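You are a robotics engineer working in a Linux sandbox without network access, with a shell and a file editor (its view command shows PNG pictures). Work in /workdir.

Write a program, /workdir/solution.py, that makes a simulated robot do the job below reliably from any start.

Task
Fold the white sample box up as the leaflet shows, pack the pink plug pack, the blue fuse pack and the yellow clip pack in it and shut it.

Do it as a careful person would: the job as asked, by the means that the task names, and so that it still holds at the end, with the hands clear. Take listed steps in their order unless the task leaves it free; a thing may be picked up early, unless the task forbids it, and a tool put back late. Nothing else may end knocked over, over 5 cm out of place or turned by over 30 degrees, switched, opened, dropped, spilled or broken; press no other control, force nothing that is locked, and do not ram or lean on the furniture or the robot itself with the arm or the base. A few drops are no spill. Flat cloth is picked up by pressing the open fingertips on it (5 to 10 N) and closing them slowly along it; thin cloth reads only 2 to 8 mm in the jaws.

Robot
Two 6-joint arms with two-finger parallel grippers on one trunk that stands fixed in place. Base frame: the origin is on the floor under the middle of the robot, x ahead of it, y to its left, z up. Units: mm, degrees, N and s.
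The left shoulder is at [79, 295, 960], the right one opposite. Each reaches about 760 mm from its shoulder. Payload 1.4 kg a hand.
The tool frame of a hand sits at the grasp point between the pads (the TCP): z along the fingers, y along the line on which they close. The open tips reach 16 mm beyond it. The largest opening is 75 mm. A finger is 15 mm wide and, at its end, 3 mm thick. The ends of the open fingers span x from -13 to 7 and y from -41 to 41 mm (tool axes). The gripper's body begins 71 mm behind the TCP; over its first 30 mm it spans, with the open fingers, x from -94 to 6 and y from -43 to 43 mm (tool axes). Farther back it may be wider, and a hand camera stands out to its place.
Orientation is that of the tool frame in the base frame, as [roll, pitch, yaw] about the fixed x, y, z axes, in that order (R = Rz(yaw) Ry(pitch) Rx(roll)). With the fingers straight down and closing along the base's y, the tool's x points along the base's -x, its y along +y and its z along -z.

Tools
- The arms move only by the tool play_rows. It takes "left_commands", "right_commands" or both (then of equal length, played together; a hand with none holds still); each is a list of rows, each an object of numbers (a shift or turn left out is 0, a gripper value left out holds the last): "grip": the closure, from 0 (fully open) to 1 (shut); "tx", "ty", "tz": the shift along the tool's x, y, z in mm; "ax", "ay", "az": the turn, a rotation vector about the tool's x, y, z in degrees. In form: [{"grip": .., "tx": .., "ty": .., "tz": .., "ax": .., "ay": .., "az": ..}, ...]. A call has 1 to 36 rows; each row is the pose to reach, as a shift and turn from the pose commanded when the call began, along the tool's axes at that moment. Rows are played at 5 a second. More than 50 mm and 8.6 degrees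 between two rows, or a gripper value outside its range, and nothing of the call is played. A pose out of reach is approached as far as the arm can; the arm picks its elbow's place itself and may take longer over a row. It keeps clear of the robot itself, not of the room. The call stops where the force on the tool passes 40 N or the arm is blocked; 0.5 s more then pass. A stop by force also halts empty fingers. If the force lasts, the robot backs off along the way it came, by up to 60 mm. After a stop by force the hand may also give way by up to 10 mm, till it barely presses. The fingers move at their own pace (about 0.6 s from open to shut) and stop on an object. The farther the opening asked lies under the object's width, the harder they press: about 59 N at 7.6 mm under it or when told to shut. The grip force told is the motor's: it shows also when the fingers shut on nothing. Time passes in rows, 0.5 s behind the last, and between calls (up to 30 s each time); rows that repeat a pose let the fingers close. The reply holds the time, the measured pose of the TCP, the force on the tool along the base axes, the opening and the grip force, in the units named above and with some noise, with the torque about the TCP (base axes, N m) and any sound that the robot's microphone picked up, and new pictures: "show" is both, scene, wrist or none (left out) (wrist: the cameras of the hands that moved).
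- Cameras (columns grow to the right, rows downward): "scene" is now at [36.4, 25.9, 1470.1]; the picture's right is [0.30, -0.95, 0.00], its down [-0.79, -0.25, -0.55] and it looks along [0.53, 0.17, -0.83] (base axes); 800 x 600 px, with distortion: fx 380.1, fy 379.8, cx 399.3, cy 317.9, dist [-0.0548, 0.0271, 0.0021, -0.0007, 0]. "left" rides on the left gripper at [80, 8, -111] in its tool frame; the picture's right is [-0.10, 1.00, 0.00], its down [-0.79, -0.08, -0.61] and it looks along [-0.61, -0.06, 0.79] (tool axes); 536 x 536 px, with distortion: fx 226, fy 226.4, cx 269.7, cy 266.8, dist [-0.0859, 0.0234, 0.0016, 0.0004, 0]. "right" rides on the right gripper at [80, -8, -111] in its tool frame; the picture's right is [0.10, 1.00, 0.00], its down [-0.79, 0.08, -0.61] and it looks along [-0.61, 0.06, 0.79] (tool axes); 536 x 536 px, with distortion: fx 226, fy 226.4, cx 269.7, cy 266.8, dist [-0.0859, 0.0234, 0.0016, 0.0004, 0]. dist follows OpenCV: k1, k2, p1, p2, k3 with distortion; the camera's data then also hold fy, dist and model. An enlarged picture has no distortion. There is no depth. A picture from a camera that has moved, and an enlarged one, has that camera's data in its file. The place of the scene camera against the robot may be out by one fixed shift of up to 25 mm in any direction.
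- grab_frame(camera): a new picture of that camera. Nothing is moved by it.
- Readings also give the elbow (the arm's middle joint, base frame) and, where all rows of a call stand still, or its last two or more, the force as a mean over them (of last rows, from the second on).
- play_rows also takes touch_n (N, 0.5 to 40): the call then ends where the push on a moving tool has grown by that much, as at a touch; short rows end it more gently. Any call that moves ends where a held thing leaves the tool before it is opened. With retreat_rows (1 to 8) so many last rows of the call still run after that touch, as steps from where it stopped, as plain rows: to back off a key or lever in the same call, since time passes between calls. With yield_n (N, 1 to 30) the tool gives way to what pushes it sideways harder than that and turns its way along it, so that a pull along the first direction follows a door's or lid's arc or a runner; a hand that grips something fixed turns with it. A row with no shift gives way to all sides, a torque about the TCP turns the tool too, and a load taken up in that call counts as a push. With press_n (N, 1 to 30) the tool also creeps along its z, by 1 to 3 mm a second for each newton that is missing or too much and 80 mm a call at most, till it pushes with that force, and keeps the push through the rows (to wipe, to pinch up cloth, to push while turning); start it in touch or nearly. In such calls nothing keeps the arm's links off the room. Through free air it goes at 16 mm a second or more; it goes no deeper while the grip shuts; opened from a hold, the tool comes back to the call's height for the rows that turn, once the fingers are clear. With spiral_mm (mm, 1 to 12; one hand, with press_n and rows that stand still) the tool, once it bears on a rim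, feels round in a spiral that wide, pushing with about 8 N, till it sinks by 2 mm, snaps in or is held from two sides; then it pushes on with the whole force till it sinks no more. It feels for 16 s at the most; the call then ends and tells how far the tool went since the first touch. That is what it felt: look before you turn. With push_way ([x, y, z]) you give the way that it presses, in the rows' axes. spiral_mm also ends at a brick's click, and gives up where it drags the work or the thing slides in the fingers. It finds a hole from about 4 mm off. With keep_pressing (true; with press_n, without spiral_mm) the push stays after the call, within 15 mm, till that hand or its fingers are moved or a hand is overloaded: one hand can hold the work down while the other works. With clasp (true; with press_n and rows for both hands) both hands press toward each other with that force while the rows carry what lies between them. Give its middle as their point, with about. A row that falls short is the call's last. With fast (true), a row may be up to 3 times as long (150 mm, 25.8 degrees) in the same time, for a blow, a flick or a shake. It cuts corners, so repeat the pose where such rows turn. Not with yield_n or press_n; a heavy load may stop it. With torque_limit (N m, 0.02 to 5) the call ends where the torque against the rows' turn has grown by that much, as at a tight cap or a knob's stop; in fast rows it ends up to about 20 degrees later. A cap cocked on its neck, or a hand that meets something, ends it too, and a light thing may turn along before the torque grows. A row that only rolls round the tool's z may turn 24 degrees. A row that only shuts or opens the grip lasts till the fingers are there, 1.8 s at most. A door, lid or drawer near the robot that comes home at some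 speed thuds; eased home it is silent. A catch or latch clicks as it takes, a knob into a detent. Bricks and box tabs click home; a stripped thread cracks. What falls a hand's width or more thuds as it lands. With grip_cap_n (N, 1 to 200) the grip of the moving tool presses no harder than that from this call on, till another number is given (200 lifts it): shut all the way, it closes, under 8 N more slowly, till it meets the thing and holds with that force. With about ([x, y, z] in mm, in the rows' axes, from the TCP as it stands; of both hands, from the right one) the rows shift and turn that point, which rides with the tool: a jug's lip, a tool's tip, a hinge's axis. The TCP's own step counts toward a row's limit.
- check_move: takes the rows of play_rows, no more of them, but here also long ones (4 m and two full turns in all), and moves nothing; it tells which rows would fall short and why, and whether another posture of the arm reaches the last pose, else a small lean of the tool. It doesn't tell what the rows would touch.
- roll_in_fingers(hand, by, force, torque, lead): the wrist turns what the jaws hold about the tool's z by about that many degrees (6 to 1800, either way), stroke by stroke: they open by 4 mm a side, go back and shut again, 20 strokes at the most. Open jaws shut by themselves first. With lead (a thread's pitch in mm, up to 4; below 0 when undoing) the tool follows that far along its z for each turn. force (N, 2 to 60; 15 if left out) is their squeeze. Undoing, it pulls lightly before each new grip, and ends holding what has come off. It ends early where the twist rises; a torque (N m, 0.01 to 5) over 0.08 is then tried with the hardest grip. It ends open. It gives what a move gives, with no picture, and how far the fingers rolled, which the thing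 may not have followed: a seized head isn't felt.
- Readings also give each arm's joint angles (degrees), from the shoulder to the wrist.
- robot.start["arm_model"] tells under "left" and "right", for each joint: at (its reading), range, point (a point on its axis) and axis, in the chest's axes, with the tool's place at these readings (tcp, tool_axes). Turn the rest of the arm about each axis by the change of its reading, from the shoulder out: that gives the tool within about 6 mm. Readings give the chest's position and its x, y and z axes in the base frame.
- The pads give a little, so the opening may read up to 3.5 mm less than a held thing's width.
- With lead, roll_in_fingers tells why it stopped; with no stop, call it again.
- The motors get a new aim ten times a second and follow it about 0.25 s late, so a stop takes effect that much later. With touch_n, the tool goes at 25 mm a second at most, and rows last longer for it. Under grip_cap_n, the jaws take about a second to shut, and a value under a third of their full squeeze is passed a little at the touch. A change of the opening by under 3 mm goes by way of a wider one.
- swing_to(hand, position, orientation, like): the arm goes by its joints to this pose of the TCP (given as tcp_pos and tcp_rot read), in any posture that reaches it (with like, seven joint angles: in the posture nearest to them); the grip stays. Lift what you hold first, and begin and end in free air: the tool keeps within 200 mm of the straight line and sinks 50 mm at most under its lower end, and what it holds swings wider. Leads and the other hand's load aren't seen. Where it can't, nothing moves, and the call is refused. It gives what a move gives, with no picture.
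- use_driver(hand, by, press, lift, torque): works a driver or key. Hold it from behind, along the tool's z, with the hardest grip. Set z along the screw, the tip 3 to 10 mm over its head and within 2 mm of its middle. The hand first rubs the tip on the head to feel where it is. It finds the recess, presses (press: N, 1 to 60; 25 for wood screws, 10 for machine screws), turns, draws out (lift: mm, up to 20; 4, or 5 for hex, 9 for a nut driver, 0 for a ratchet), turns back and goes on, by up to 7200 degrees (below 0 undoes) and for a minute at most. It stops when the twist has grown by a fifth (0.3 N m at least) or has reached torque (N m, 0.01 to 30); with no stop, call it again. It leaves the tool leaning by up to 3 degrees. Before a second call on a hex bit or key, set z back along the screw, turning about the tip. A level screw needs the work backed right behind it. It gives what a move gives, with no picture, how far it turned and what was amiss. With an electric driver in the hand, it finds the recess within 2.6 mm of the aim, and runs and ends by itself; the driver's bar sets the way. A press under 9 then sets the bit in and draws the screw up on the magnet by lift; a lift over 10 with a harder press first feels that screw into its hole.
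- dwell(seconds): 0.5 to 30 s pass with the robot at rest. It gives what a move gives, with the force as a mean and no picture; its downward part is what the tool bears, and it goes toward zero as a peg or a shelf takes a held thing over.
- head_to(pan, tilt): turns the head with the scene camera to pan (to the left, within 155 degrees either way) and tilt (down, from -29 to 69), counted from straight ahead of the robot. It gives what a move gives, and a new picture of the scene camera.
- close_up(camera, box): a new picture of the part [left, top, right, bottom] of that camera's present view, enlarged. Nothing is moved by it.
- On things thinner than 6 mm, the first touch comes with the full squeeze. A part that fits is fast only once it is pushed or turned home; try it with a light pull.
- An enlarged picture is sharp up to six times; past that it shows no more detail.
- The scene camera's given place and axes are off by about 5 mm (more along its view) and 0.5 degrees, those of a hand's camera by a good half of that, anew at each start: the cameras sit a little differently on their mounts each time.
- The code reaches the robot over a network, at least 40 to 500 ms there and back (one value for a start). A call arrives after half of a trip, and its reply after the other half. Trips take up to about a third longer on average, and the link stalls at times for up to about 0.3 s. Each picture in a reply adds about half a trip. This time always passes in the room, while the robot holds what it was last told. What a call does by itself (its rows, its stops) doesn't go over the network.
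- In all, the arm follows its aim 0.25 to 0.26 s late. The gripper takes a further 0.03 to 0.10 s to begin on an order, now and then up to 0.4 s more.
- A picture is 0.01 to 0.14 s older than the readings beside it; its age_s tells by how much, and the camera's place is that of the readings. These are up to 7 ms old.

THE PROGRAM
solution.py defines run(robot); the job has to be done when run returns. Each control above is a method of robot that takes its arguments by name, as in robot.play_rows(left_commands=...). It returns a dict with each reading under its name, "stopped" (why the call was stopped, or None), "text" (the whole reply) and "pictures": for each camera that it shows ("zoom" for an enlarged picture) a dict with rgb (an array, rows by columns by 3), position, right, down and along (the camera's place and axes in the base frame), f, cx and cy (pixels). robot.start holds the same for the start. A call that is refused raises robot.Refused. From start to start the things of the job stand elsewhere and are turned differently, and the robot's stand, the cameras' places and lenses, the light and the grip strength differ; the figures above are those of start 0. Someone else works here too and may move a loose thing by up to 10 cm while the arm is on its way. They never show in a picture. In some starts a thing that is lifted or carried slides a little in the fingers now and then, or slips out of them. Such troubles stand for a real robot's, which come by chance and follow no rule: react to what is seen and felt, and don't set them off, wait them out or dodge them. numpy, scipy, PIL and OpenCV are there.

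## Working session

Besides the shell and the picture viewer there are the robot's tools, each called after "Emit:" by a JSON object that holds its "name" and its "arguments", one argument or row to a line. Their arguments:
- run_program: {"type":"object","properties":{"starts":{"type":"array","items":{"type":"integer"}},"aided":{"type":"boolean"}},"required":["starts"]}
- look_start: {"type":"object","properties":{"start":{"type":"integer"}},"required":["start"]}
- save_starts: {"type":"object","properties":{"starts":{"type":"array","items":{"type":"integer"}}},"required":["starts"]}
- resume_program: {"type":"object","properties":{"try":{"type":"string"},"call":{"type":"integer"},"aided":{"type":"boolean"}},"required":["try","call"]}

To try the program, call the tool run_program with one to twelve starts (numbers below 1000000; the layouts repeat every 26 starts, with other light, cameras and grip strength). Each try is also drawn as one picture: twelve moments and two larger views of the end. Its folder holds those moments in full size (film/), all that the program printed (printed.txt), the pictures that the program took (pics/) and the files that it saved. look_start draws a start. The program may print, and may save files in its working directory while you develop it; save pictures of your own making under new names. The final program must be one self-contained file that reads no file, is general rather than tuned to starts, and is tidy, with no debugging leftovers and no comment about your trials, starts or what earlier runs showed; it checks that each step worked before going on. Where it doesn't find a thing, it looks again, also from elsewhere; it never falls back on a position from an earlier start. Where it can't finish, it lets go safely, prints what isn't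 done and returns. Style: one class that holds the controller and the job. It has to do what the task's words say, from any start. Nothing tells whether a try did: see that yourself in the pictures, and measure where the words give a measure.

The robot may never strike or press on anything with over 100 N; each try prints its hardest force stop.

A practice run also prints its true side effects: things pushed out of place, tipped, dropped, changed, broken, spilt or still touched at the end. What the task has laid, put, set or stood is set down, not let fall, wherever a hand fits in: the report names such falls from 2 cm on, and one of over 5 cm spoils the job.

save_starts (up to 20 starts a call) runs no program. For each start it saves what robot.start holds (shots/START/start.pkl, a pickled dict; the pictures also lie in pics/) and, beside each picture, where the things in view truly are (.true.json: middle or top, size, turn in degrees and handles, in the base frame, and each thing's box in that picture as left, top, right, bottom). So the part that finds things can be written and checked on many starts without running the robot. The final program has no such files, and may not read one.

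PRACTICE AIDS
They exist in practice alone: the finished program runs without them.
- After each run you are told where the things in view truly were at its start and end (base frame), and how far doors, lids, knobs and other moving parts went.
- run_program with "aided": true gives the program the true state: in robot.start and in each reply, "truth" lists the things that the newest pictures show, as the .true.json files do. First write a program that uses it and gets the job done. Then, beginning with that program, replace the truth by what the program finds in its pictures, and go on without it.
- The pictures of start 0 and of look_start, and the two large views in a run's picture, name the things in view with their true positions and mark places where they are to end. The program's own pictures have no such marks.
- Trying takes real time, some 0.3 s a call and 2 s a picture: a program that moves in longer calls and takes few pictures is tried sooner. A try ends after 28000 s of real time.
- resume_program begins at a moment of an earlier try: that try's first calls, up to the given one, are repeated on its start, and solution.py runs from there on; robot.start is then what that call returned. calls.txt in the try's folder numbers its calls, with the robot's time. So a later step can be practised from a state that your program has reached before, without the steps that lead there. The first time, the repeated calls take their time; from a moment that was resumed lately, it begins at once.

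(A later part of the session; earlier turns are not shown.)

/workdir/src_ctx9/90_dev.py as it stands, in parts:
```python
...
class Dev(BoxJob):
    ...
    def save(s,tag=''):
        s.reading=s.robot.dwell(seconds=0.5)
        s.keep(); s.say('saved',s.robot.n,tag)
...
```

View /workdir/runs/080_start24/film.png

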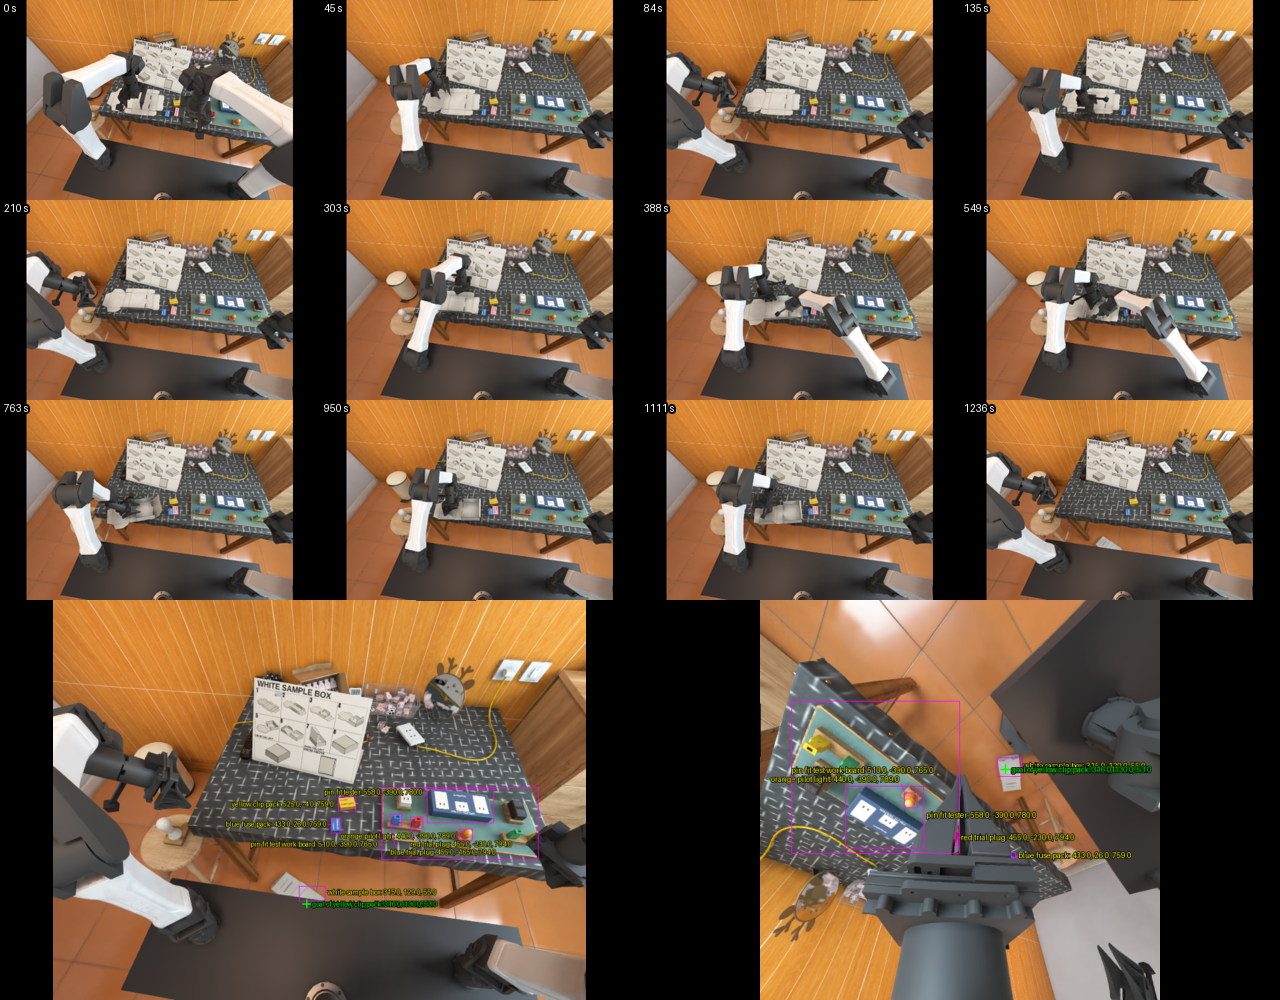

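```bash
cd /workdir; tail -75 runs/080_start24/calls.txt | awk '{printf "%s:%d:%s ", $1,$2,substr($4,1,5)}'; echo; ls runs/080_start24/pics/*.png | tail -28 | xargs -n1 basename | tr '\n' ' '
```

```text
367:1067:play_ 368:1067:grab_ 369:1071:play_ 370:1075:play_ 371:1083:dwell 372:1085:play_ 373:1087:play_ 374:1090:play_ 375:1090:close 376:1091:close 377:1101:play_ 378:1101:grab_ 379:1103:play_ 380:1111:play_ 381:1113:play_ 382:1117:play_ 383:1117:close 384:1118:close 385:1128:play_ 386:1128:grab_ 387:1131:play_ 388:1138:play_ 389:1140:play_ 390:1144:play_ 391:1145:close 392:1146:close 393:1151:close 394:1155:close 395:1161:play_ 396:1161:grab_ 397:1163:play_ 398:1164:play_ 399:1165:play_ 400:1166:play_ 401:1166:play_ 402:1168:play_ 403:1170:play_ 404:1174:play_ 405:1174:grab_ 406:1178:play_ 407:1178:play_ 408:1179:play_ 409:1180:play_ 410:1182:play_ 411:1183:play_ 412:1185:play_ 413:1191:play_ 414:1191:close 415:1192:close 416:1193:close 417:1194:close 418:1201:play_ 419:1201:grab_ 420:1203:play_ 421:1204:play_ 422:1205:play_ 423:1206:play_ 424:1207:play_ 425:1207:play_ 426:1209:play_ 427:1211:play_ 428:1217:play_ 429:1217:grab_ 430:1219:play_ 431:1220:play_ 432:1221:play_ 433:1222:play_ 434:1225:play_ 435:1229:play_ 436:1229:close 437:1230:close 438:1232:close 439:1234:close 440:1234:close 441:1236:close 
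410_left.png 416_zoom.png 417_zoom.png 419_left.png 426_zoom.png 427_zoom.png 429_left.png 435_zoom.png 436_zoom.png 438_left.png 443_zoom.png 444_zoom.png 445_zoom.png 446_zoom.png 448_left.png 458_left.png 467_zoom.png 468_zoom.png 469_zoom.png 470_zoom.png 472_left.png 482_left.png 489_zoom.png 490_zoom.png 491_zoom.png 493_zoom.png 494_zoom.png 495_zoom.png 
```

```bash
cd /workdir; ls runs/080_start24/pics | tail -40; cat runs/080_start24/printed.txt; cat src/35_shift.py
```

```text
436_zoom.json
436_zoom.png
438_left.json
438_left.png
443_zoom.json
443_zoom.png
444_zoom.json
444_zoom.png
445_zoom.json
445_zoom.png
446_zoom.json
446_zoom.png
448_left.json
448_left.png
458_left.json
458_left.png
467_zoom.json
467_zoom.png
468_zoom.json
468_zoom.png
469_zoom.json
469_zoom.png
470_zoom.json
470_zoom.png
472_left.json
472_left.png
482_left.json
482_left.png
489_zoom.json
489_zoom.png
490_zoom.json
490_zoom.png
491_zoom.json
491_zoom.png
493_zoom.json
493_zoom.png
494_zoom.json
494_zoom.png
495_zoom.json
495_zoom.png
Broke an attempt off: the left hand was stopped
Stopped: the box was lost from sight. Not done: packing, shutting the box.
    # ---------------------------------------------------------------- bringing the box within reach

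    def ground_room(self, points):
        """How much room a fingertip has at points of the box frame: beside the packs, and where the table surely is."""
        on_table = 2 * (-4 - outside(self.ground, apply(self.box, points)))
        return np.minimum(np.where(points[..., 2] > 0, np.inf, on_table), self.pack_gap(points) - 9)

    def step_room(self, step, shifts):
        """How much room the hands would have for a step after each of some shifts of the box."""
        if step in PINCHES:
            width, places = PINCHES[step]
            rows = [(-2, FULL_OPENING, 0, PINCH_PUSH, PINCH_PULL, 0), (26, 30, 0, PINCH_PUSH, PINCH_PULL, 0)]
            return np.max([self.pinch_room((hand, shifts @ self.crease_frame(step, along), flip, tilt), 70 - width, rows)[1].min(-1)
                           for hand, along, flip, tilt in product(HANDS, places[-2:], (1, -1), TILTS)], 0)
        if step.endswith(" ear"):
            courses = self.ear_courses(step)[1]
            best = courses[np.argsort(-self.ear_room(step, courses))[:4]]
            return np.max([self.ear_room(step, shifts[:, None] @ course) for course in best], 0) - 2
        strokes, spots = STRADDLES[step]
        rooms = [np.max([self.straddle_room((hand, shifts @ self.crease_frame(panel), flip, tilt), rows) - 0.2 * abs(tilt)
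                         for tilt in range(-32, 33, 8)], 0) for (hand, panel, flip), rows in strokes.items()]
        return np.min(rooms + [self.ground_room(moved_by(shifts, spots)).min(-1)], 0)

    def shift_costs(self, shifts):
        """What speaks against each of some shifts of the box; the first of them is none.

        The box may hang over the table's edge, and nudge a pack that surely stays on the table.
        """
        stages = np.stack([shifts, from_step(to_step(shifts) / 2)])
        edges = moved_by(self.box @ stages, self.box_points()[::2])
        toward_robot = self.ground - 300 * self.leaflet[:3, 0]
        within = 6 - outside(np.vstack([self.ground, toward_robot]), edges).max((0, 2))
        before_trunk = apply(self.table, edges)[..., 0].min((0, 2)) - TRUNK_FRONT
        borne = -35 - outside(self.ground, moved_by(self.box @ shifts, [(0, -30, 0), (0, 75, 0)])).max(1)
        rooms, steps = np.transpose([within, before_trunk, borne]), abs(to_step(shifts))
        costs = np.where((rooms < np.minimum(rooms[0], 0)).any(1), np.inf, 0.04 * norm(steps[:, :2], axis=1) + 0.1 * steps[:, 5])
        for name, (place, _) in self.packs.items():
            nudged = self.pack_gap(apply(inv(self.box), edges), [name]).min((0, 2))
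            stays = outside(self.ground, (self.box @ shifts @ inv(self.box) @ place)[:, :3, 3]) < -22
            costs += np.where(nudged < min(4, max(nudged[0], 0.1)), np.where(stays, 9, np.inf), 0)
        return np.r_[0, costs[1:]]

    def best_shift(self, steps):
        """The least shift of the box that makes room for a step and, if it can, for those that follow."""
        x, y, yaw = (np.r_[0, a.ravel()] for a in np.meshgrid(range(-132, 73, 12), range(-120, 76, 15), range(-36, 37, 6)))
        shifts = pose(np.c_[x, y, 0 * x], turn("z", yaw))
        costs = self.shift_costs(shifts)
        shifts, costs = shifts[costs < np.inf], costs[costs < np.inf]
        first, *later = (self.step_room(step, shifts) for step in steps)
        merits = np.minimum(first, 10) + 3 * np.minimum(first, 5) + 0.4 * sum(np.clip(room, -15, 8) for room in later)
        best = np.argsort(costs - merits)[:12]
        return shifts[max(best, key=lambda k: merits[k] - costs[k] + (k > 0) * 2 * min(self.side_grip(shifts[k])[0], 0))]

    def side_grip(self, shift):
        """The best way to hold a side from above through a shift: its merit, hand and pose."""
        plans = []
        for side, hand, y, flip, tilt in product(("near side", "far side"), HANDS, (0, 20, -20), (1, -1), TILTS):
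            sign = np.sign(PANELS[side][1][0])
            grasp = placed(apply(self.panel_pose(side), (101 * sign, y, CARD / 2)), turn("y", sign * (90 - self.angle[side]))
                           @ turn("x", tilt) @ turn("z", 90 * flip) @ DOWN, (0, 0, 8))
            ends = np.array([grasp @ pose([0, 0, -35]), grasp, shift @ grasp, shift @ grasp @ pose([0, 0, -50])])
            if self.angle[side] >= 45:
                room = min(self.reach_room(hand, ends).min(), self.world_gap(self.bulk(hand, ends, 30)).min(), 20)
                plans.append((room - 0.2 * abs(tilt) - 0.1 * abs(y) + 3 * (hand == "left") - 2 * sign, hand, grasp))
        return max(plans, key=lambda p: p[0])

    def slide_box(self, shift):
        """Take the box by a side and slide it over the table."""
        if apart(shift, pose()) > 1:
            _, hand, grasp = self.side_grip(shift)
            self.approach(hand, grasp @ pose([0, 0, -35]), 34)
            self.push(hand, [grasp], 10.0)
            self.push(hand, [], opening=0, rest=4, grip_cap_n=30)
            self.push(hand, [pose([0, 0, 2]) @ shift @ grasp], 6.0, rest=1)
            self.box = self.box @ shift
            self.settle(hand, 4)
            self.push(hand, [grasp] * 4 + [grasp @ pose([0, 0, -50])], 15.0, 34)

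    def make_room(self, *steps):
        """Slide the box, if need be, to where the hands have room for the first of some steps."""
        setbacks = self.setbacks
        self.repeat(lambda: self.slide_box(self.best_shift(steps)), [],
                    lambda: self.angle["near side"] < 45 or self.step_room(steps[0], pose()[None])[0] > 0, 3, None)
        self.setbacks = setbacks
```

```bash
cd /workdir; cat src/60_packs.py src/80_job.py
```

```text
    # ---------------------------------------------------------------- the packs

    def patches(self, picture, mixes):
        """The outlines of the patches of a colour in a picture, drawn more and less strictly."""
        strength = (cv2.GaussianBlur(self.balanced(picture), (0, 0), 1.0) @ np.transpose(mixes)).min(2)
        for least in (0.07, 0.11, 0.18, 0.28):
            mask = cv2.morphologyEx((strength > least).astype(np.uint8), cv2.MORPH_CLOSE, np.ones((3, 3)))
            mask = cv2.morphologyEx(mask, cv2.MORPH_OPEN, np.ones((5, 5)))
            labels = cv2.connectedComponents(mask)[1]
            mask *= np.isin(labels, labels[strength > 0.22])
            yield from (cv2.convexHull(o)[:, 0] for o in cv2.findContours(mask, cv2.RETR_EXTERNAL, cv2.CHAIN_APPROX_SIMPLE)[0])

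    def fit_pack(self, view, outline, size):
        """By how much a pack of some size misses an outline at best, and its place then.

        The pack's lower part may lie in deep shade, and it may reach on behind a wall of the box.
        """
        def at_height(pixels, z):
            rays = np.c_[pixels - (picture["cx"], picture["cy"]), np.full(len(pixels), picture["f"])] @ camera[:3, :3].T
            return camera[:3, 3] + rays * (z - camera[2, 3]) / rays[:, 2:]

        picture, camera = view
        ways = turn("z", np.arange(0, 360, 10))[:, :2, 0].T
        middle = at_height((outline.min(0) + outline.max(0))[None] / 2, size[2] / 2)[0]
        height = size[2] / 2 + CARD * (outside(PANELS["floor"][3], apply(inv(self.box), middle)) < 0)
        scale = (middle - camera[:3, 3]) @ camera[:3, 2] / picture["f"]
        if not 600 < cv2.contourArea(outline) * scale * abs(scale) < 5000:
            return np.inf, None
        beyond = at_height(outline[(outline @ ways).argmax(0)] + 3 * ways.T / scale, height + size[2] / 2)
        eye, *beyond = apply(inv(self.box), [camera[:3, 3], *beyond])
        walled = self.shade(eye, beyond, {n: self.panel_pose(n) for n in PANELS}, 1.0) != BACKGROUND
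        if walled.mean() > 0.8:
            return np.inf, None

        def misfit(guess):
            x, y, yaw, hidden = guess
            corners = np.maximum(CORNERS * size / 2, (-99, -99, min(abs(hidden), size[2]) - size[2] / 2))
            pixels = self.project(picture, camera, corners @ turn("z", yaw).T + (x, y, height))
            excess = ((pixels @ ways).max(0) - (outline @ ways).max(0)) * scale
            return np.r_[np.where(walled & (excess > 0), 0.05, 1) * excess, 0.3 * hidden]

        fit = min((least_squares(misfit, [*middle[:2], yaw, 2], max_nfev=25) for yaw in (10, 70, 130)), key=lambda f: f.cost)
        return np.sqrt((fit.fun ** 2).mean()) + walled.mean(), pose([*fit.x[:2], height], turn("z", fit.x[2]))

    def spot_pack(self, view, name, within=np.inf, most_miss=2.4):
        """Find a pack in a view, lying flat or on edge within some way of its last place; False if it isn't there."""
        (length, width, depth), mixes = PACKS[name]
        last, fits = self.packs.get(name, [pose()])[0], []
        for outline in self.patches(view[0], mixes):
            for doubt, size in ((0, (length, width, depth)), (0.7, (length, depth, width))):
                miss, place = self.fit_pack(view, outline, np.array(size))
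                doubt += miss < np.inf and 0.02 * max(-place[1, 3] - CROWDED_BEYOND - 15, 0)
                doubt += miss < np.inf and name in self.packs and 0.02 * max(outside(self.ground, place[:3, 3]) - 40, 0)
                if miss + doubt < most_miss and norm((place - last)[:2, 3]) < within:
                    around = pose(rotation=turn("z", 180 * (place[:3, 0] @ last[:3, 0] < 0)))
                    fits.append((miss + doubt, place @ around, np.array(size)))
        if fits:
            self.packs[name] = min(fits, key=lambda f: f[0])[1:]
        return bool(fits)

    def find_packs(self, names):
        """Look for some packs where they were last or before the box, then all around it, then from elsewhere."""
        around = [(x, y, 0) for x in (-230, 230) for y in (-450, 260)]
        likely = np.vstack([apply(self.packs[n][0], CORNERS * (50, 50, 10)) if n in self.packs else
                            [(x, y, 0) for x in (-200, 200) for y in (-380, -120)] for n in names])
        for most_miss in (2.4, 4.5):
            for points, camera in ((likely, "scene"), (around, "scene"), (likely, "left"), (around, "left")):
                if names:
                    view = self.enlarge(points, camera)
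                    names = [n for n in names if not self.spot_pack(view, n, most_miss=most_miss)]
            names = [n for n in names if n not in self.set_down]
        if names:
            raise Stuck("the %s was not found" % names[0])

    def stowed(self, name):
        place, size = self.packs[name]
        return outside(STOWAGE, apply(inv(self.box) @ place, CORNERS * size / 2)).max() < 0

    def grasp_room(self, hand, name, tools, width):
        """How much room a hand has around a pack, at some poses and over them."""
        bulk = self.bulk(hand, tools, width + 12)
        others = self.pack_gap(bulk[0], [n for n in PACKS if n != name]) - bulk[1]
        _, y, z = np.moveaxis(apply(self.box, bulk[0]), -1, 0)
        crowd = np.max([y + CROWDED_BEYOND, z - CROWD_HEIGHT, 48 - norm(bulk[0][..., :2] - tools[:, None, :2, 3], axis=-1)], 0)
        return np.min([self.hand_room(hand, tools, width), self.hand_room(hand, pose([0, 0, 55]) @ tools, width),
                       (crowd - bulk[1]).min(-1) + 4, 2 * others.min(-1) + 4, 2 * self.card_gap(bulk, self.raised())], 0)

    def plan_carry(self, name, start, goals):
        """The best way to bring a pack from a place to one of some others: its merit, hand, grasp, width and goal."""
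        size = self.packs[name][1]
        spin, lean, tilt = (a.ravel() for a in np.meshgrid((0, 180, 90, 270), range(-24, 43, 6), (0, -7, 7)))
        rotations, widths = turn("z", spin) @ turn("x", tilt) @ turn("y", -lean) @ DOWN, np.where(spin % 180, size[0], size[1])
        lowest = (rotations[:, 2] @ [(7, -6), (0, 0), (7, 7)]).min(1)
        grasps = placed(np.outer(4 - size[2] / 2 - lowest + 0.4 * abs(tilt), (0, 0, 1)), rotations, (-2, 0, TIP - 7))
        costs = 0.08 * abs(lean) + 0.5 * abs(tilt) + 0.3 * (widths - size[1])
        plans, goals = [], np.concatenate([goals, goals @ pose(rotation=turn("z", 180))])
        for hand in HANDS:
            picks = self.grasp_room(hand, name, start @ grasps, size[1])
            picks[spin % 180 > 0] = self.grasp_room(hand, name, start @ grasps[spin % 180 > 0], size[0])
            for k in np.argsort(costs - np.minimum(picks, 14)):
                if not plans or min(picks[k], 14) - costs[k] > plans[-1][0]:
                    merits = np.minimum(self.grasp_room(hand, name, goals @ grasps[k], widths[k]), min(picks[k], 14)) - costs[k]
                    if not plans or merits.max() > plans[-1][0]:
                        plans.append((merits.max(), hand, grasps[k], widths[k], goals[merits.argmax()]))
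        return plans[-1]

    def berth(self, name, mirror):
        x, y, yaw, _ = BERTHS[name]
        return pose([x * mirror[0], y * mirror[1], CARD + self.packs[name][1][2] / 2], turn("z", yaw))[None]

    def stowing_trouble(self, mirror):
        """How hard it would be to bring the packs to their berths, mirrored so."""
        packs, trouble = dict(self.packs), 0
        for name in PACKS:
            merit, *_, goal = self.plan_carry(name, inv(self.box) @ packs[name][0], self.berth(name, mirror))
            self.packs[name], trouble = (self.box @ goal, packs[name][1]), trouble + np.exp(-merit / 6)
        self.packs = packs
        return trouble

    def plan_stow(self, name, mirror):
        """The way to carry a pack to its berth or, if no hand can, to a free spot before the box."""
        (place, size), berth = self.packs[name], self.berth(name, mirror)
        start, others = inv(self.box) @ place, [n for n in PACKS if n != name]
        plans = [self.plan_carry(name, start, berth)]
        for x, y, yaw in product((-70, 0, 70), (-125, -160), range(0, 180, 30)) if plans[0][0] < -7 else ():
            spot = pose([x, y, size[2] / 2], turn("z", yaw))
            if outside(self.ground, apply(self.box, spot[:3, 3])) < -15 and self.pack_gap(spot[:3, 3], others) > 42:
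                merit, *plan = self.plan_carry(name, start, spot[None])
                plans.append((min(merit, self.plan_carry(name, spot, berth)[0]) - 3, *plan))
        return max(plans, key=lambda p: p[0])[1:]

    def take_pack(self, name, hand, grasp, width):
        """Look at a pack from close by, and grip it; a slanted view tells little of how far off the pack is."""
        def tool(back):
            return inv(self.box) @ self.packs[name][0] @ grasp @ pose([0, 0, -back])

        expected, size = self.packs[name]
        self.travel(hand, tool(55), FULL_OPENING, 4)
        view = self.hand_view(hand)
        if not (self.spot_pack(view, name, 20) or self.setbacks) or any(size != self.packs[name][1]):
            raise Astray("the %s is not where it was" % name)
        seen = self.packs[name][0]
        sight = unit((seen - view[1])[:3, 3]) * (1, 1, 0)
        self.packs[name] = pose(sight * (sight @ (expected - seen)[:3, 3])) @ seen, size
        inside = outside(PANELS["floor"][3], tool(0)[:3, 3]) < 0
        self.push(hand, [tool(55), tool(24)], 15.0, min(width + (11 if inside else 18), FULL_OPENING))
        self.settle(hand, 1.5)
        self.set_down.discard(name)
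        self.push(hand, [tool(0)], 8.0)
        self.push(hand, [], opening=0, rest=5, grip_cap_n=25)
        if not -6 < self.reading[hand + "_gripper_width"] - width < 4:
            raise Astray("the %s was missed" % name)

    @staticmethod
    def lifted(places):
        """Places of a pack as it is carried: low over the table, and just over the box's walls."""
        heights = np.interp(outside(PANELS["floor"][3], places[..., :3, 3]), (55, 85), (56, 28))
        return pose(np.multiply.outer(heights, (0, 0, 1))) @ places

    def convey(self, hand, grasp, start, goal):
        """Carry a pack from one place to above another, turning it the way that the wrist allows."""
        shares, yaw = np.linspace(0, 1, 13), to_step(inv(start) @ goal)[5]
        middles = start[:3, 3] + np.outer(shares, (goal - start)[:3, 3])
        ways = [self.lifted(pose(middles, turn("z", shares * a) @ start[:3, :3])) @ grasp
                for a in (yaw, yaw - np.copysign(360, yaw))]
        self.push(hand, max(ways, key=lambda w: self.reach_room(hand, w).min()), 20.0)

    def put_down(self, hand, grasp, width, goal):
        """Lower a pack till it bears, and let go of it."""
        for place in (self.lifted(goal), pose([0, 0, 24]) @ goal):
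            self.push(hand, [place @ grasp], 12.0)
            self.settle(hand, 2)
        self.push(hand, [pose([0, 0, -4]) @ goal @ grasp], 7.0)
        if self.reading[hand + "_gripper_width"] < width - 8:
            raise Astray("a pack has slipped out of the hand")
        tool = inv(self.box) @ self.where(hand)
        self.push(hand, [tool], rest=1)
        self.push(hand, [tool] * 4 + [pose([0, 0, 55]) @ tool], 14.0, min(width + 7, FULL_OPENING))

    def carry(self, name, hand, grasp, width, goal):
        """Bring a pack to a goal; if the box isn't where it was by then, bring it back."""
        self.take_pack(name, hand, grasp, width)
        start = inv(self.box) @ self.packs[name][0]
        try:
            self.convey(hand, grasp, start, goal)
            shift, score = self.fit_box(self.hand_view(hand), 6, spans=(4, 3, 2, 1.5))
            if score < 0.35 and not self.setbacks:
                self.convey(hand, grasp, goal, start)
                goal = start
            elif score > 0.5 and apart(goal, shift @ goal) > 4:
                self.box = self.box @ shift
            self.put_down(hand, grasp, width, goal)
        except (Astray, self.robot.Refused):
            if self.reading[hand + "_gripper_width"] > self.opening[hand] + 8:
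                self.move(hand, [pose([0, 0, 4 - self.tip(hand)[2]]) @ inv(self.box) @ self.where(hand)], 8.0)
            raise
        self.packs[name] = self.box @ goal, self.packs[name][1]
        self.set_down.add(name)

    def stow(self, name, mirror):
        def done():
            self.find_packs([n for n in PACKS if n == name or not self.stowed(n)])
            off = abs(inv(self.box) @ self.packs[name][0] - self.berth(name, mirror)[0])[:2, 3]
            return name in self.set_down and self.stowed(name) and all(off < np.add(BERTHS[name][3], self.setbacks))

        self.repeat(lambda: self.carry(name, *self.plan_stow(name, mirror)), [], done, 8, None)
        if not self.stowed(name):
            raise Stuck("the %s could not be packed" % name)

    def pack_box(self):
        """Stow the packs in turn, and then see that none has been pushed aside by a later one."""
        self.make_room("lid")
        self.find_packs(list(PACKS))
        mirror = min(product((1, -1), repeat=2), key=self.stowing_trouble)
        for name in [*PACKS, *PACKS]:
            self.stow(name, mirror)

    # ---------------------------------------------------------------- the job

    def get_ready(self):
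        for hand in HANDS:
            self.swing(hand, PARKED[hand])
        self.find_blank()
        self.find_leaflet()
        self.find_packs(list(PACKS))
        self.survey_table()
        for hand in HANDS:
            self.repeat(lambda: self.calibrate(hand), [], lambda: self.calibrated(hand), 3,
                        "the %s hand's camera did not see the box" % hand)

    def fold_sides(self):
        self.bend("near side", 144, 12, 74)
        self.bend("far side", 144, 12, 74, "far front ear", "front")

    def fold_ears(self):
        for ear in EAR_SWEEPS:
            self.fold_ear(ear, "far front ear", "front")
        for side in ("far side", "near side"):
            self.right_side(side)

    def fold_lid_edges(self):
        self.bend("near wing", 166, 8, 91, "flap", "far wing", "lid")
        self.bend("far wing", 166, 8, 91, "flap", "lid")
        self.bend("flap", 104, 2, 50, "lid")

    def run(self):
        steps = [("finding the box and the packs", self.get_ready), ("folding the sides up", self.fold_sides),
                 ("folding the ears in", self.fold_ears), ("locking the front wall", self.fold_front),
                 ("folding the lid's wings and flap", self.fold_lid_edges), ("packing", self.pack_box),
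                 ("shutting the box", self.shut_box)]
        while steps:
            try:
                steps[0][1]()
            except (Stuck, self.robot.Refused) as why:
                self.clear_hands()
                print("Stopped: %s. Not done: %s." % (why, ", ".join(name for name, _ in steps)))
                return
            steps.pop(0)
        print("The box is folded, packed and shut.")
```

```bash
cd /workdir; python3 - <<'E'
from PIL import Image
d='runs/080_start24/pics/'
names=['443_zoom','446_zoom','458_left','467_zoom','470_zoom','472_left','482_left','489_zoom']
ims=[Image.open(d+n+'.png').convert('RGB') for n in names]
W=480
sheet=Image.new('RGB',(W*4,W*2))
for i,im in enumerate(ims):
    im.thumbnail((W,W)); sheet.paste(im,((i%4)*W,(i//4)*W))
sheet.save('/tmp/s.png')
E
sed -n '380,445p' runs/080_start24/calls.txt | cut -c1-220
```

```text
380 1111.4 s play_rows
381 1113.2 s play_rows
382 1117.5 s play_rows
383 1117.5 s close_up
384 1118.7 s close_up
385 1128.3 s play_rows
386 1128.4 s grab_frame
387 1131.0 s play_rows
388 1138.8 s play_rows
389 1140.6 s play_rows
390 1144.9 s play_rows
391 1145.0 s close_up
392 1146.1 s close_up
393 1151.6 s close_up
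394 1155.1 s close_up
395 1161.6 s play_rows
396 1161.7 s grab_frame
397 1163.6 s play_rows
398 1164.4 s play_rows
399 1165.2 s play_rows
400 1166.0 s play_rows
401 1166.8 s play_rows
402 1168.0 s play_rows
403 1170.6 s play_rows
404 1174.2 s play_rows
405 1174.3 s grab_frame
406 1178.1 s play_rows
407 1178.9 s play_rows
408 1179.7 s play_rows
409 1180.5 s play_rows
410 1182.0 s play_rows
411 1183.0 s play_rows
412 1185.5 s play_rows
413 1191.0 s play_rows
414 1191.1 s close_up
415 1192.1 s close_up
416 1193.8 s close_up
417 1194.9 s close_up
418 1201.4 s play_rows
419 1201.5 s grab_frame
420 1203.3 s play_rows
421 1204.6 s play_rows
422 1205.4 s play_rows
423 1206.3 s play_rows
424 1207.1 s play_rows
425 1207.9 s play_rows
426 1209.0 s play_rows
427 1211.8 s play_rows
428 1217.8 s play_rows
429 1217.8 s grab_frame
430 1219.1 s play_rows
431 1220.3 s play_rows
432 1221.7 s play_rows
433 1222.7 s play_rows
434 1225.0 s play_rows
435 1229.7 s play_rows
436 1229.8 s close_up
437 1230.9 s close_up
438 1232.8 s close_up
439 1234.0 s close_up
440 1234.6 s close_up
441 1236.2 s close_up
```

View /tmp/s.png

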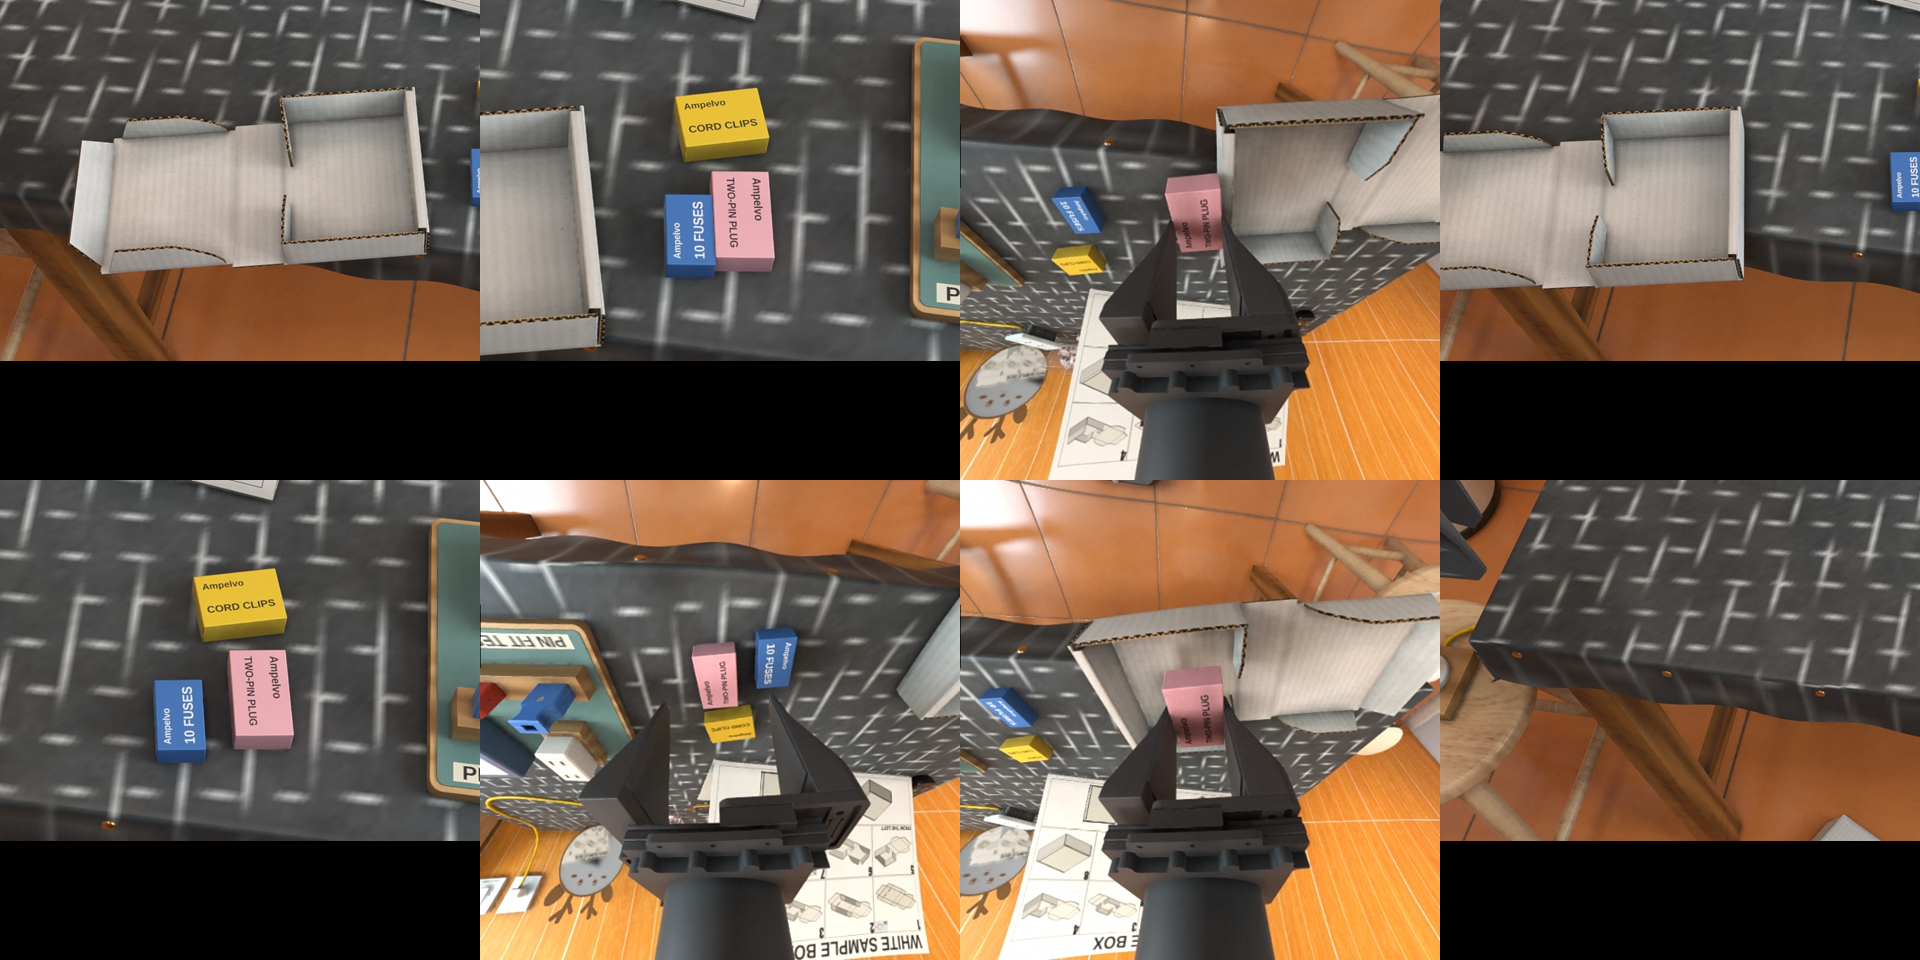

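```bash
cd /workdir; for n in 438_left 448_left 458_left 472_left 482_left; do echo $n; cat runs/080_start24/pics/$n.json | tr -d ' \n' | cut -c1-500; echo; done; ls runs/080_start24; python3 - <<'E'
from PIL import Image
d='/workdir/runs/080_start24/pics/'
names=['448_left','458_left','482_left']
ims=[Image.open(d+n+'.png').convert('RGB').resize((700,700),Image.LANCZOS) for n in names]
sheet=Image.new('RGB',(2100,700))
for i,im in enumerate(ims): sheet.paste(im,(i*700,0))
sheet.save('/tmp/s.png')
E
cat src/10_arm.py
```

```text
438_left
{"position":[287.3,345.6,897.5],"right":[-0.0748,0.997,-0.0168],"down":[0.7777,0.0689,0.6248],"along":[0.6241,0.0337,-0.7806],"f":226.0,"cx":269.7,"cy":266.8,"fy":226.4,"dist":[-0.0859,0.0234,0.0016,0.0004,0],"model":"radial","age_s":0.051}

448_left
{"position":[332.3,-34.2,915.9],"right":[-0.0055,0.9997,0.0226],"down":[0.6274,-0.0142,0.7785],"along":[0.7786,0.0185,-0.6272],"f":226.0,"cx":269.7,"cy":266.8,"fy":226.4,"dist":[-0.0859,0.0234,0.0016,0.0004,0],"model":"radial","age_s":0.048}

458_left
{"position":[281.1,130.9,920.7],"right":[-0.0776,0.9966,0.0279],"down":[0.6321,0.0275,0.7745],"along":[0.7711,0.0778,-0.6319],"f":226.0,"cx":269.7,"cy":266.8,"fy":226.4,"dist":[-0.0859,0.0234,0.0016,0.0004,0],"model":"radial","age_s":0.028}

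472_left
{"position":[331.8,-34.4,916.9],"right":[-0.0121,0.9997,0.0187],"down":[0.624,-0.007,0.7814],"along":[0.7813,0.0211,-0.6238],"f":226.0,"cx":269.7,"cy":266.8,"fy":226.4,"dist":[-0.0859,0.0234,0.0016,0.0004,0],"model":"radial","age_s":0.031}

482_left
{"position":[248.1,234.7,921.8],"right":[-0.0535,0.9979,0.036],"down":[0.6322,0.0059,0.7748],"along":[0.773,0.0642,-0.6311],"f":226.0,"cx":269.7,"cy":266.8,"fy":226.4,"dist":[-0.0859,0.0234,0.0016,0.0004,0],"model":"radial","age_s":0.025}

calls.txt
film
film.png
pics
printed.txt
solution.py
    # ---------------------------------------------------------------- the arms

    def read_pose(self, hand):
        roll, pitch, yaw = self.reading[hand + "_tcp_rot"]
        return pose(self.reading[hand + "_tcp_pos"], turn("z", yaw) @ turn("y", pitch) @ turn("x", roll))

    def forward(self, hand, joints):
        """The tool's pose in the base frame at these joint angles."""
        q = np.radians(joints)
        upper, fore, wrist = q[..., 1], q[..., 1] + q[..., 2] - np.radians(ELBOW_BEND), q[..., 1:4].sum(-1)
        out = SHOULDER_OUT + UPPER_ARM * np.sin(upper) + FOREARM * np.sin(fore) + WRIST_LINK * np.sin(wrist)
        up = UPPER_ARM * np.cos(upper) + FOREARM * np.cos(fore) + WRIST_LINK * np.cos(wrist)
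        rotation = (turn("z", joints[..., 0]) @ turn("y", np.degrees(wrist)) @ turn("x", joints[..., 4])
                    @ turn("z", joints[..., 5]))
        centre = self.shoulder[hand] + np.stack([out * np.cos(q[..., 0]), out * np.sin(q[..., 0]), up], -1)
        return pose(centre + rotation @ WRIST_TO_TCP, rotation)

    def inverse(self, hand, poses):
        """The joint angles for poses in the base frame; out of reach, the elbow leaves its range."""
        x, z = poses[..., :3, 0], poses[..., :3, 2]
        centre = poses[..., :3, 3] - poses[..., :3, :3] @ WRIST_TO_TCP - self.shoulder[hand]
        swing = np.arctan2(centre[..., 1], centre[..., 0])
        radial = np.stack([np.cos(swing), np.sin(swing), 0 * swing], -1)
        across = np.cross([0, 0, 1], radial)
        wrist = np.arctan2((z * radial).sum(-1), z[..., 2]) % (2 * np.pi)
        lean = -np.arcsin(np.clip((z * across).sum(-1), -1, 1))
        unrolled = unit(np.cross(across, z))
        roll = np.arctan2((np.cross(unrolled, x) * z).sum(-1), (unrolled * x).sum(-1))
        out = (centre * radial).sum(-1) - SHOULDER_OUT - WRIST_LINK * np.sin(wrist)
        up = centre[..., 2] - WRIST_LINK * np.cos(wrist)
        stretch = (out ** 2 + up ** 2 - UPPER_ARM ** 2 - FOREARM ** 2) / (2 * UPPER_ARM * FOREARM)
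        bend = np.arccos(np.clip(stretch, -1, 1)) - np.arccosh(np.maximum(stretch, 1))
        upper = np.arctan2(out, up) - np.arctan2(FOREARM * np.sin(bend), UPPER_ARM + FOREARM * np.cos(bend))
        elbow = bend + np.radians(ELBOW_BEND)
        return np.degrees(np.stack([swing, upper, elbow, wrist - upper - elbow, lean, roll], -1))

    def true_pose(self, hand, read):
        """Where the tool truly is in the table frame when the motors read this pose."""
        return self.arm_base[hand] @ self.forward(hand, self.inverse(hand, read) + self.joint_error[hand])

    def joints_for(self, hand, poses):
        return self.inverse(hand, inv(self.arm_base[hand]) @ poses) - self.joint_error[hand]

    @staticmethod
    def within_range(joints, margin):
        """The nearest joint angles that the arm can take; an overstretched arm is drawn in along itself."""
        joints = joints + np.maximum(JOINT_LOW[2] + margin - joints[..., 2:3], 0) * [0, -0.49, 1, -0.51, 0, 0]
        return np.clip(joints, JOINT_LOW + margin, JOINT_HIGH - margin)

    def where(self, hand):
        return self.true_pose(hand, self.read_pose(hand))

    def aim(self, hand):
        return self.arm_base[hand] @ self.forward(hand, self.aimed[hand] + self.joint_error[hand])

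    def force(self, hand):
        """The force on the tool along the box's axes."""
        force = self.reading.get(hand + "_mean force") or self.reading[hand + "_wrist_force"]
        return (self.table @ self.box)[:3, :3].T @ force

    def pushing(self, hand, tools, forces, point_in_tool=(0, 0, TIP), most=MOST_GIVE):
        """The poses to ask for so that the soft arm stays at poses and pushes with forces, both in the box frame."""
        frame = inv(self.box) @ self.arm_base[hand]
        joints = self.inverse(hand, inv(frame) @ tools)
        nudged = frame @ self.forward(hand, joints[..., None, :] + np.vstack([np.zeros(6), np.eye(6)]) * 0.01)
        tips = nudged[..., :3, 3] + (nudged[..., :3, :3] * np.asarray(point_in_tool)[..., None, None, :]).sum(-1)
        levers = (tips[..., 1:, :] - tips[..., :1, :]) / 1000 / np.radians(0.01)
        turns = (levers * np.asarray(forces, float)[..., None, :]).sum(-1) / JOINT_STIFFNESS
        give = 950 * norm((levers * turns[..., None]).sum(-2), axis=-1, keepdims=True)
        return frame @ self.forward(hand, joints + np.degrees(turns) / np.maximum(give / most, 1))

    @staticmethod
    def spread(start, poses, step, angle=7.0):
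        """Poses along straight lines through the given ones, at most a row apart."""
        rows = []
        for goal in poses:
            whole = to_step(inv(start) @ goal)
            count = max(1, int(np.ceil(max(norm(whole[:3]) / step, norm(whole[3:]) / angle) - 0.05)))
            rows += list(start @ from_step(np.outer(np.arange(1, count + 1) / count, whole)))
            start = goal
        return rows

    def rows_for(self, hand, tools, step, openings):
        """The motor poses and grips of the rows that lead through poses in the box frame.

        The motors are asked for a little more than the aim, against sag and friction; the last aim and lead are
        returned too.
        """
        rows, grips, last, aimed, lead = [self.command[hand]], [], self.aim(hand), self.aimed[hand], self.lead[hand]
        for tool, width in zip(self.box @ np.array(tools), np.broadcast_to(openings, len(tools))):
            for joints in self.within_range(self.joints_for(hand, np.array(self.spread(last, [tool], step))), 0.5):
                parts = 1 + int(abs(joints - aimed)[2] / np.interp(joints[2], (40, 80), ELBOW_STEPS))
                for change in [(joints - aimed) / parts] * parts:
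                    aimed = aimed + change
                    lead = lead + (JOINT_LAG * np.sign(change) - self.sag[hand] - lead) * (1 - np.exp(-abs(change)))
                    rows += self.spread(rows[-1], [self.forward(hand, aimed + lead)], 47.0, 8.1)
            grips, last = grips + [1 - float(width) / FULL_OPENING] * (len(rows) - 1 - len(grips)), tool
        return rows[1:], grips, aimed, lead

    def move(self, hand, tools, step=30.0, opening=None, rest=0, **options):
        """Lead a hand through poses in the box frame, with one opening or one for each; False if it was stopped."""
        rows, grips, aimed, lead = self.rows_for(hand, list(tools) or [inv(self.box) @ self.aim(hand)], step,
                                                 self.opening[hand] if opening is None else opening)
        rows, grips = np.array(rows + rows[-1:] * rest), grips + grips[-1:] * rest
        self.opening[hand] = (1 - grips[-1]) * FULL_OPENING
        for first in range(0, len(rows), MOST_ROWS):
            steps = to_step(inv(self.command[hand]) @ rows[first:first + MOST_ROWS]).tolist()
            commands = [dict(zip(("tx", "ty", "tz", "ax", "ay", "az"), s), grip=g) for s, g in zip(steps, grips[first:])]
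            self.reading = self.robot.play_rows(**{hand + "_commands": commands}, **options)
            self.clicks += self.reading["text"].count("click")
            self.command[hand], self.aimed[hand], self.lead[hand] = rows[first:first + MOST_ROWS][-1], aimed, lead
            for halted in HANDS if self.reading["stopped"] else [hand] * (hand + " hand out of reach" in self.reading["text"]):
                self.commanded(halted, self.read_pose(halted))
                self.unsure.add(halted)
            if self.reading["stopped"]:
                self.stops += 1
                return False
        return True

    def push(self, hand, *course, **options):
        """Move a hand, and break the attempt off if it is stopped."""
        if not self.move(hand, *course, **options):
            raise Astray("the %s hand was stopped" % hand)

    def wait(self, seconds):
        self.reading = self.robot.dwell(seconds=seconds)

    def commanded(self, hand, command):
        self.command[hand], self.lead[hand] = command, -self.sag[hand]
        self.aimed[hand] = self.inverse(hand, command) + self.sag[hand]

    def swing(self, hand, goal):
        """Go by the joints to a pose in the base frame; False if the arm finds no way."""
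        angles = Rotation.from_matrix(goal[:3, :3]).as_euler("xyz", degrees=True)
        try:
            self.reading = self.robot.swing_to(hand=hand, position=goal[:3, 3].tolist(), orientation=angles.tolist())
        except self.robot.Refused:
            return False
        self.commanded(hand, self.read_pose(hand) if self.reading["stopped"] else goal)
        self.unsure.discard(hand)
        return True

    def regain(self, hand):
        """After a stop it isn't known which pose the rows count from; set it anew, a little higher."""
        for _ in range(3):
            joints = self.within_range(self.inverse(hand, pose([0, 0, 10]) @ self.read_pose(hand)), 3)
            if self.swing(hand, self.forward(hand, joints)):
                return
            self.move(hand, [pose([0, 0, 30]) @ inv(self.box) @ self.where(hand)])

    def tip(self, hand):
        """Where the middle between a hand's fingertips is in the box frame."""
        return apply(inv(self.box) @ self.where(hand), (0, 0, TIP))

    def settle(self, hand, within):
        """In free air, learn how the arm sags, and make up for what the fingertips are still off their aim."""
        for attempt in range(5):
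            short = np.clip(self.aimed[hand] - self.inverse(hand, self.read_pose(hand)), -1, 1)
            off = norm(apply(inv(self.box) @ self.aim(hand), (0, 0, TIP)) - self.tip(hand))
            self.sag[hand] = self.sag[hand] - 0.25 * short * (attempt == 0 and hand not in self.unsure)
            if off < within:
                return
            if off > 20 or hand in self.unsure:
                raise Astray("the %s hand did not get to its place" % hand)
            self.lead[hand] = self.lead[hand] + 0.8 * short
            self.move(hand, [])
```

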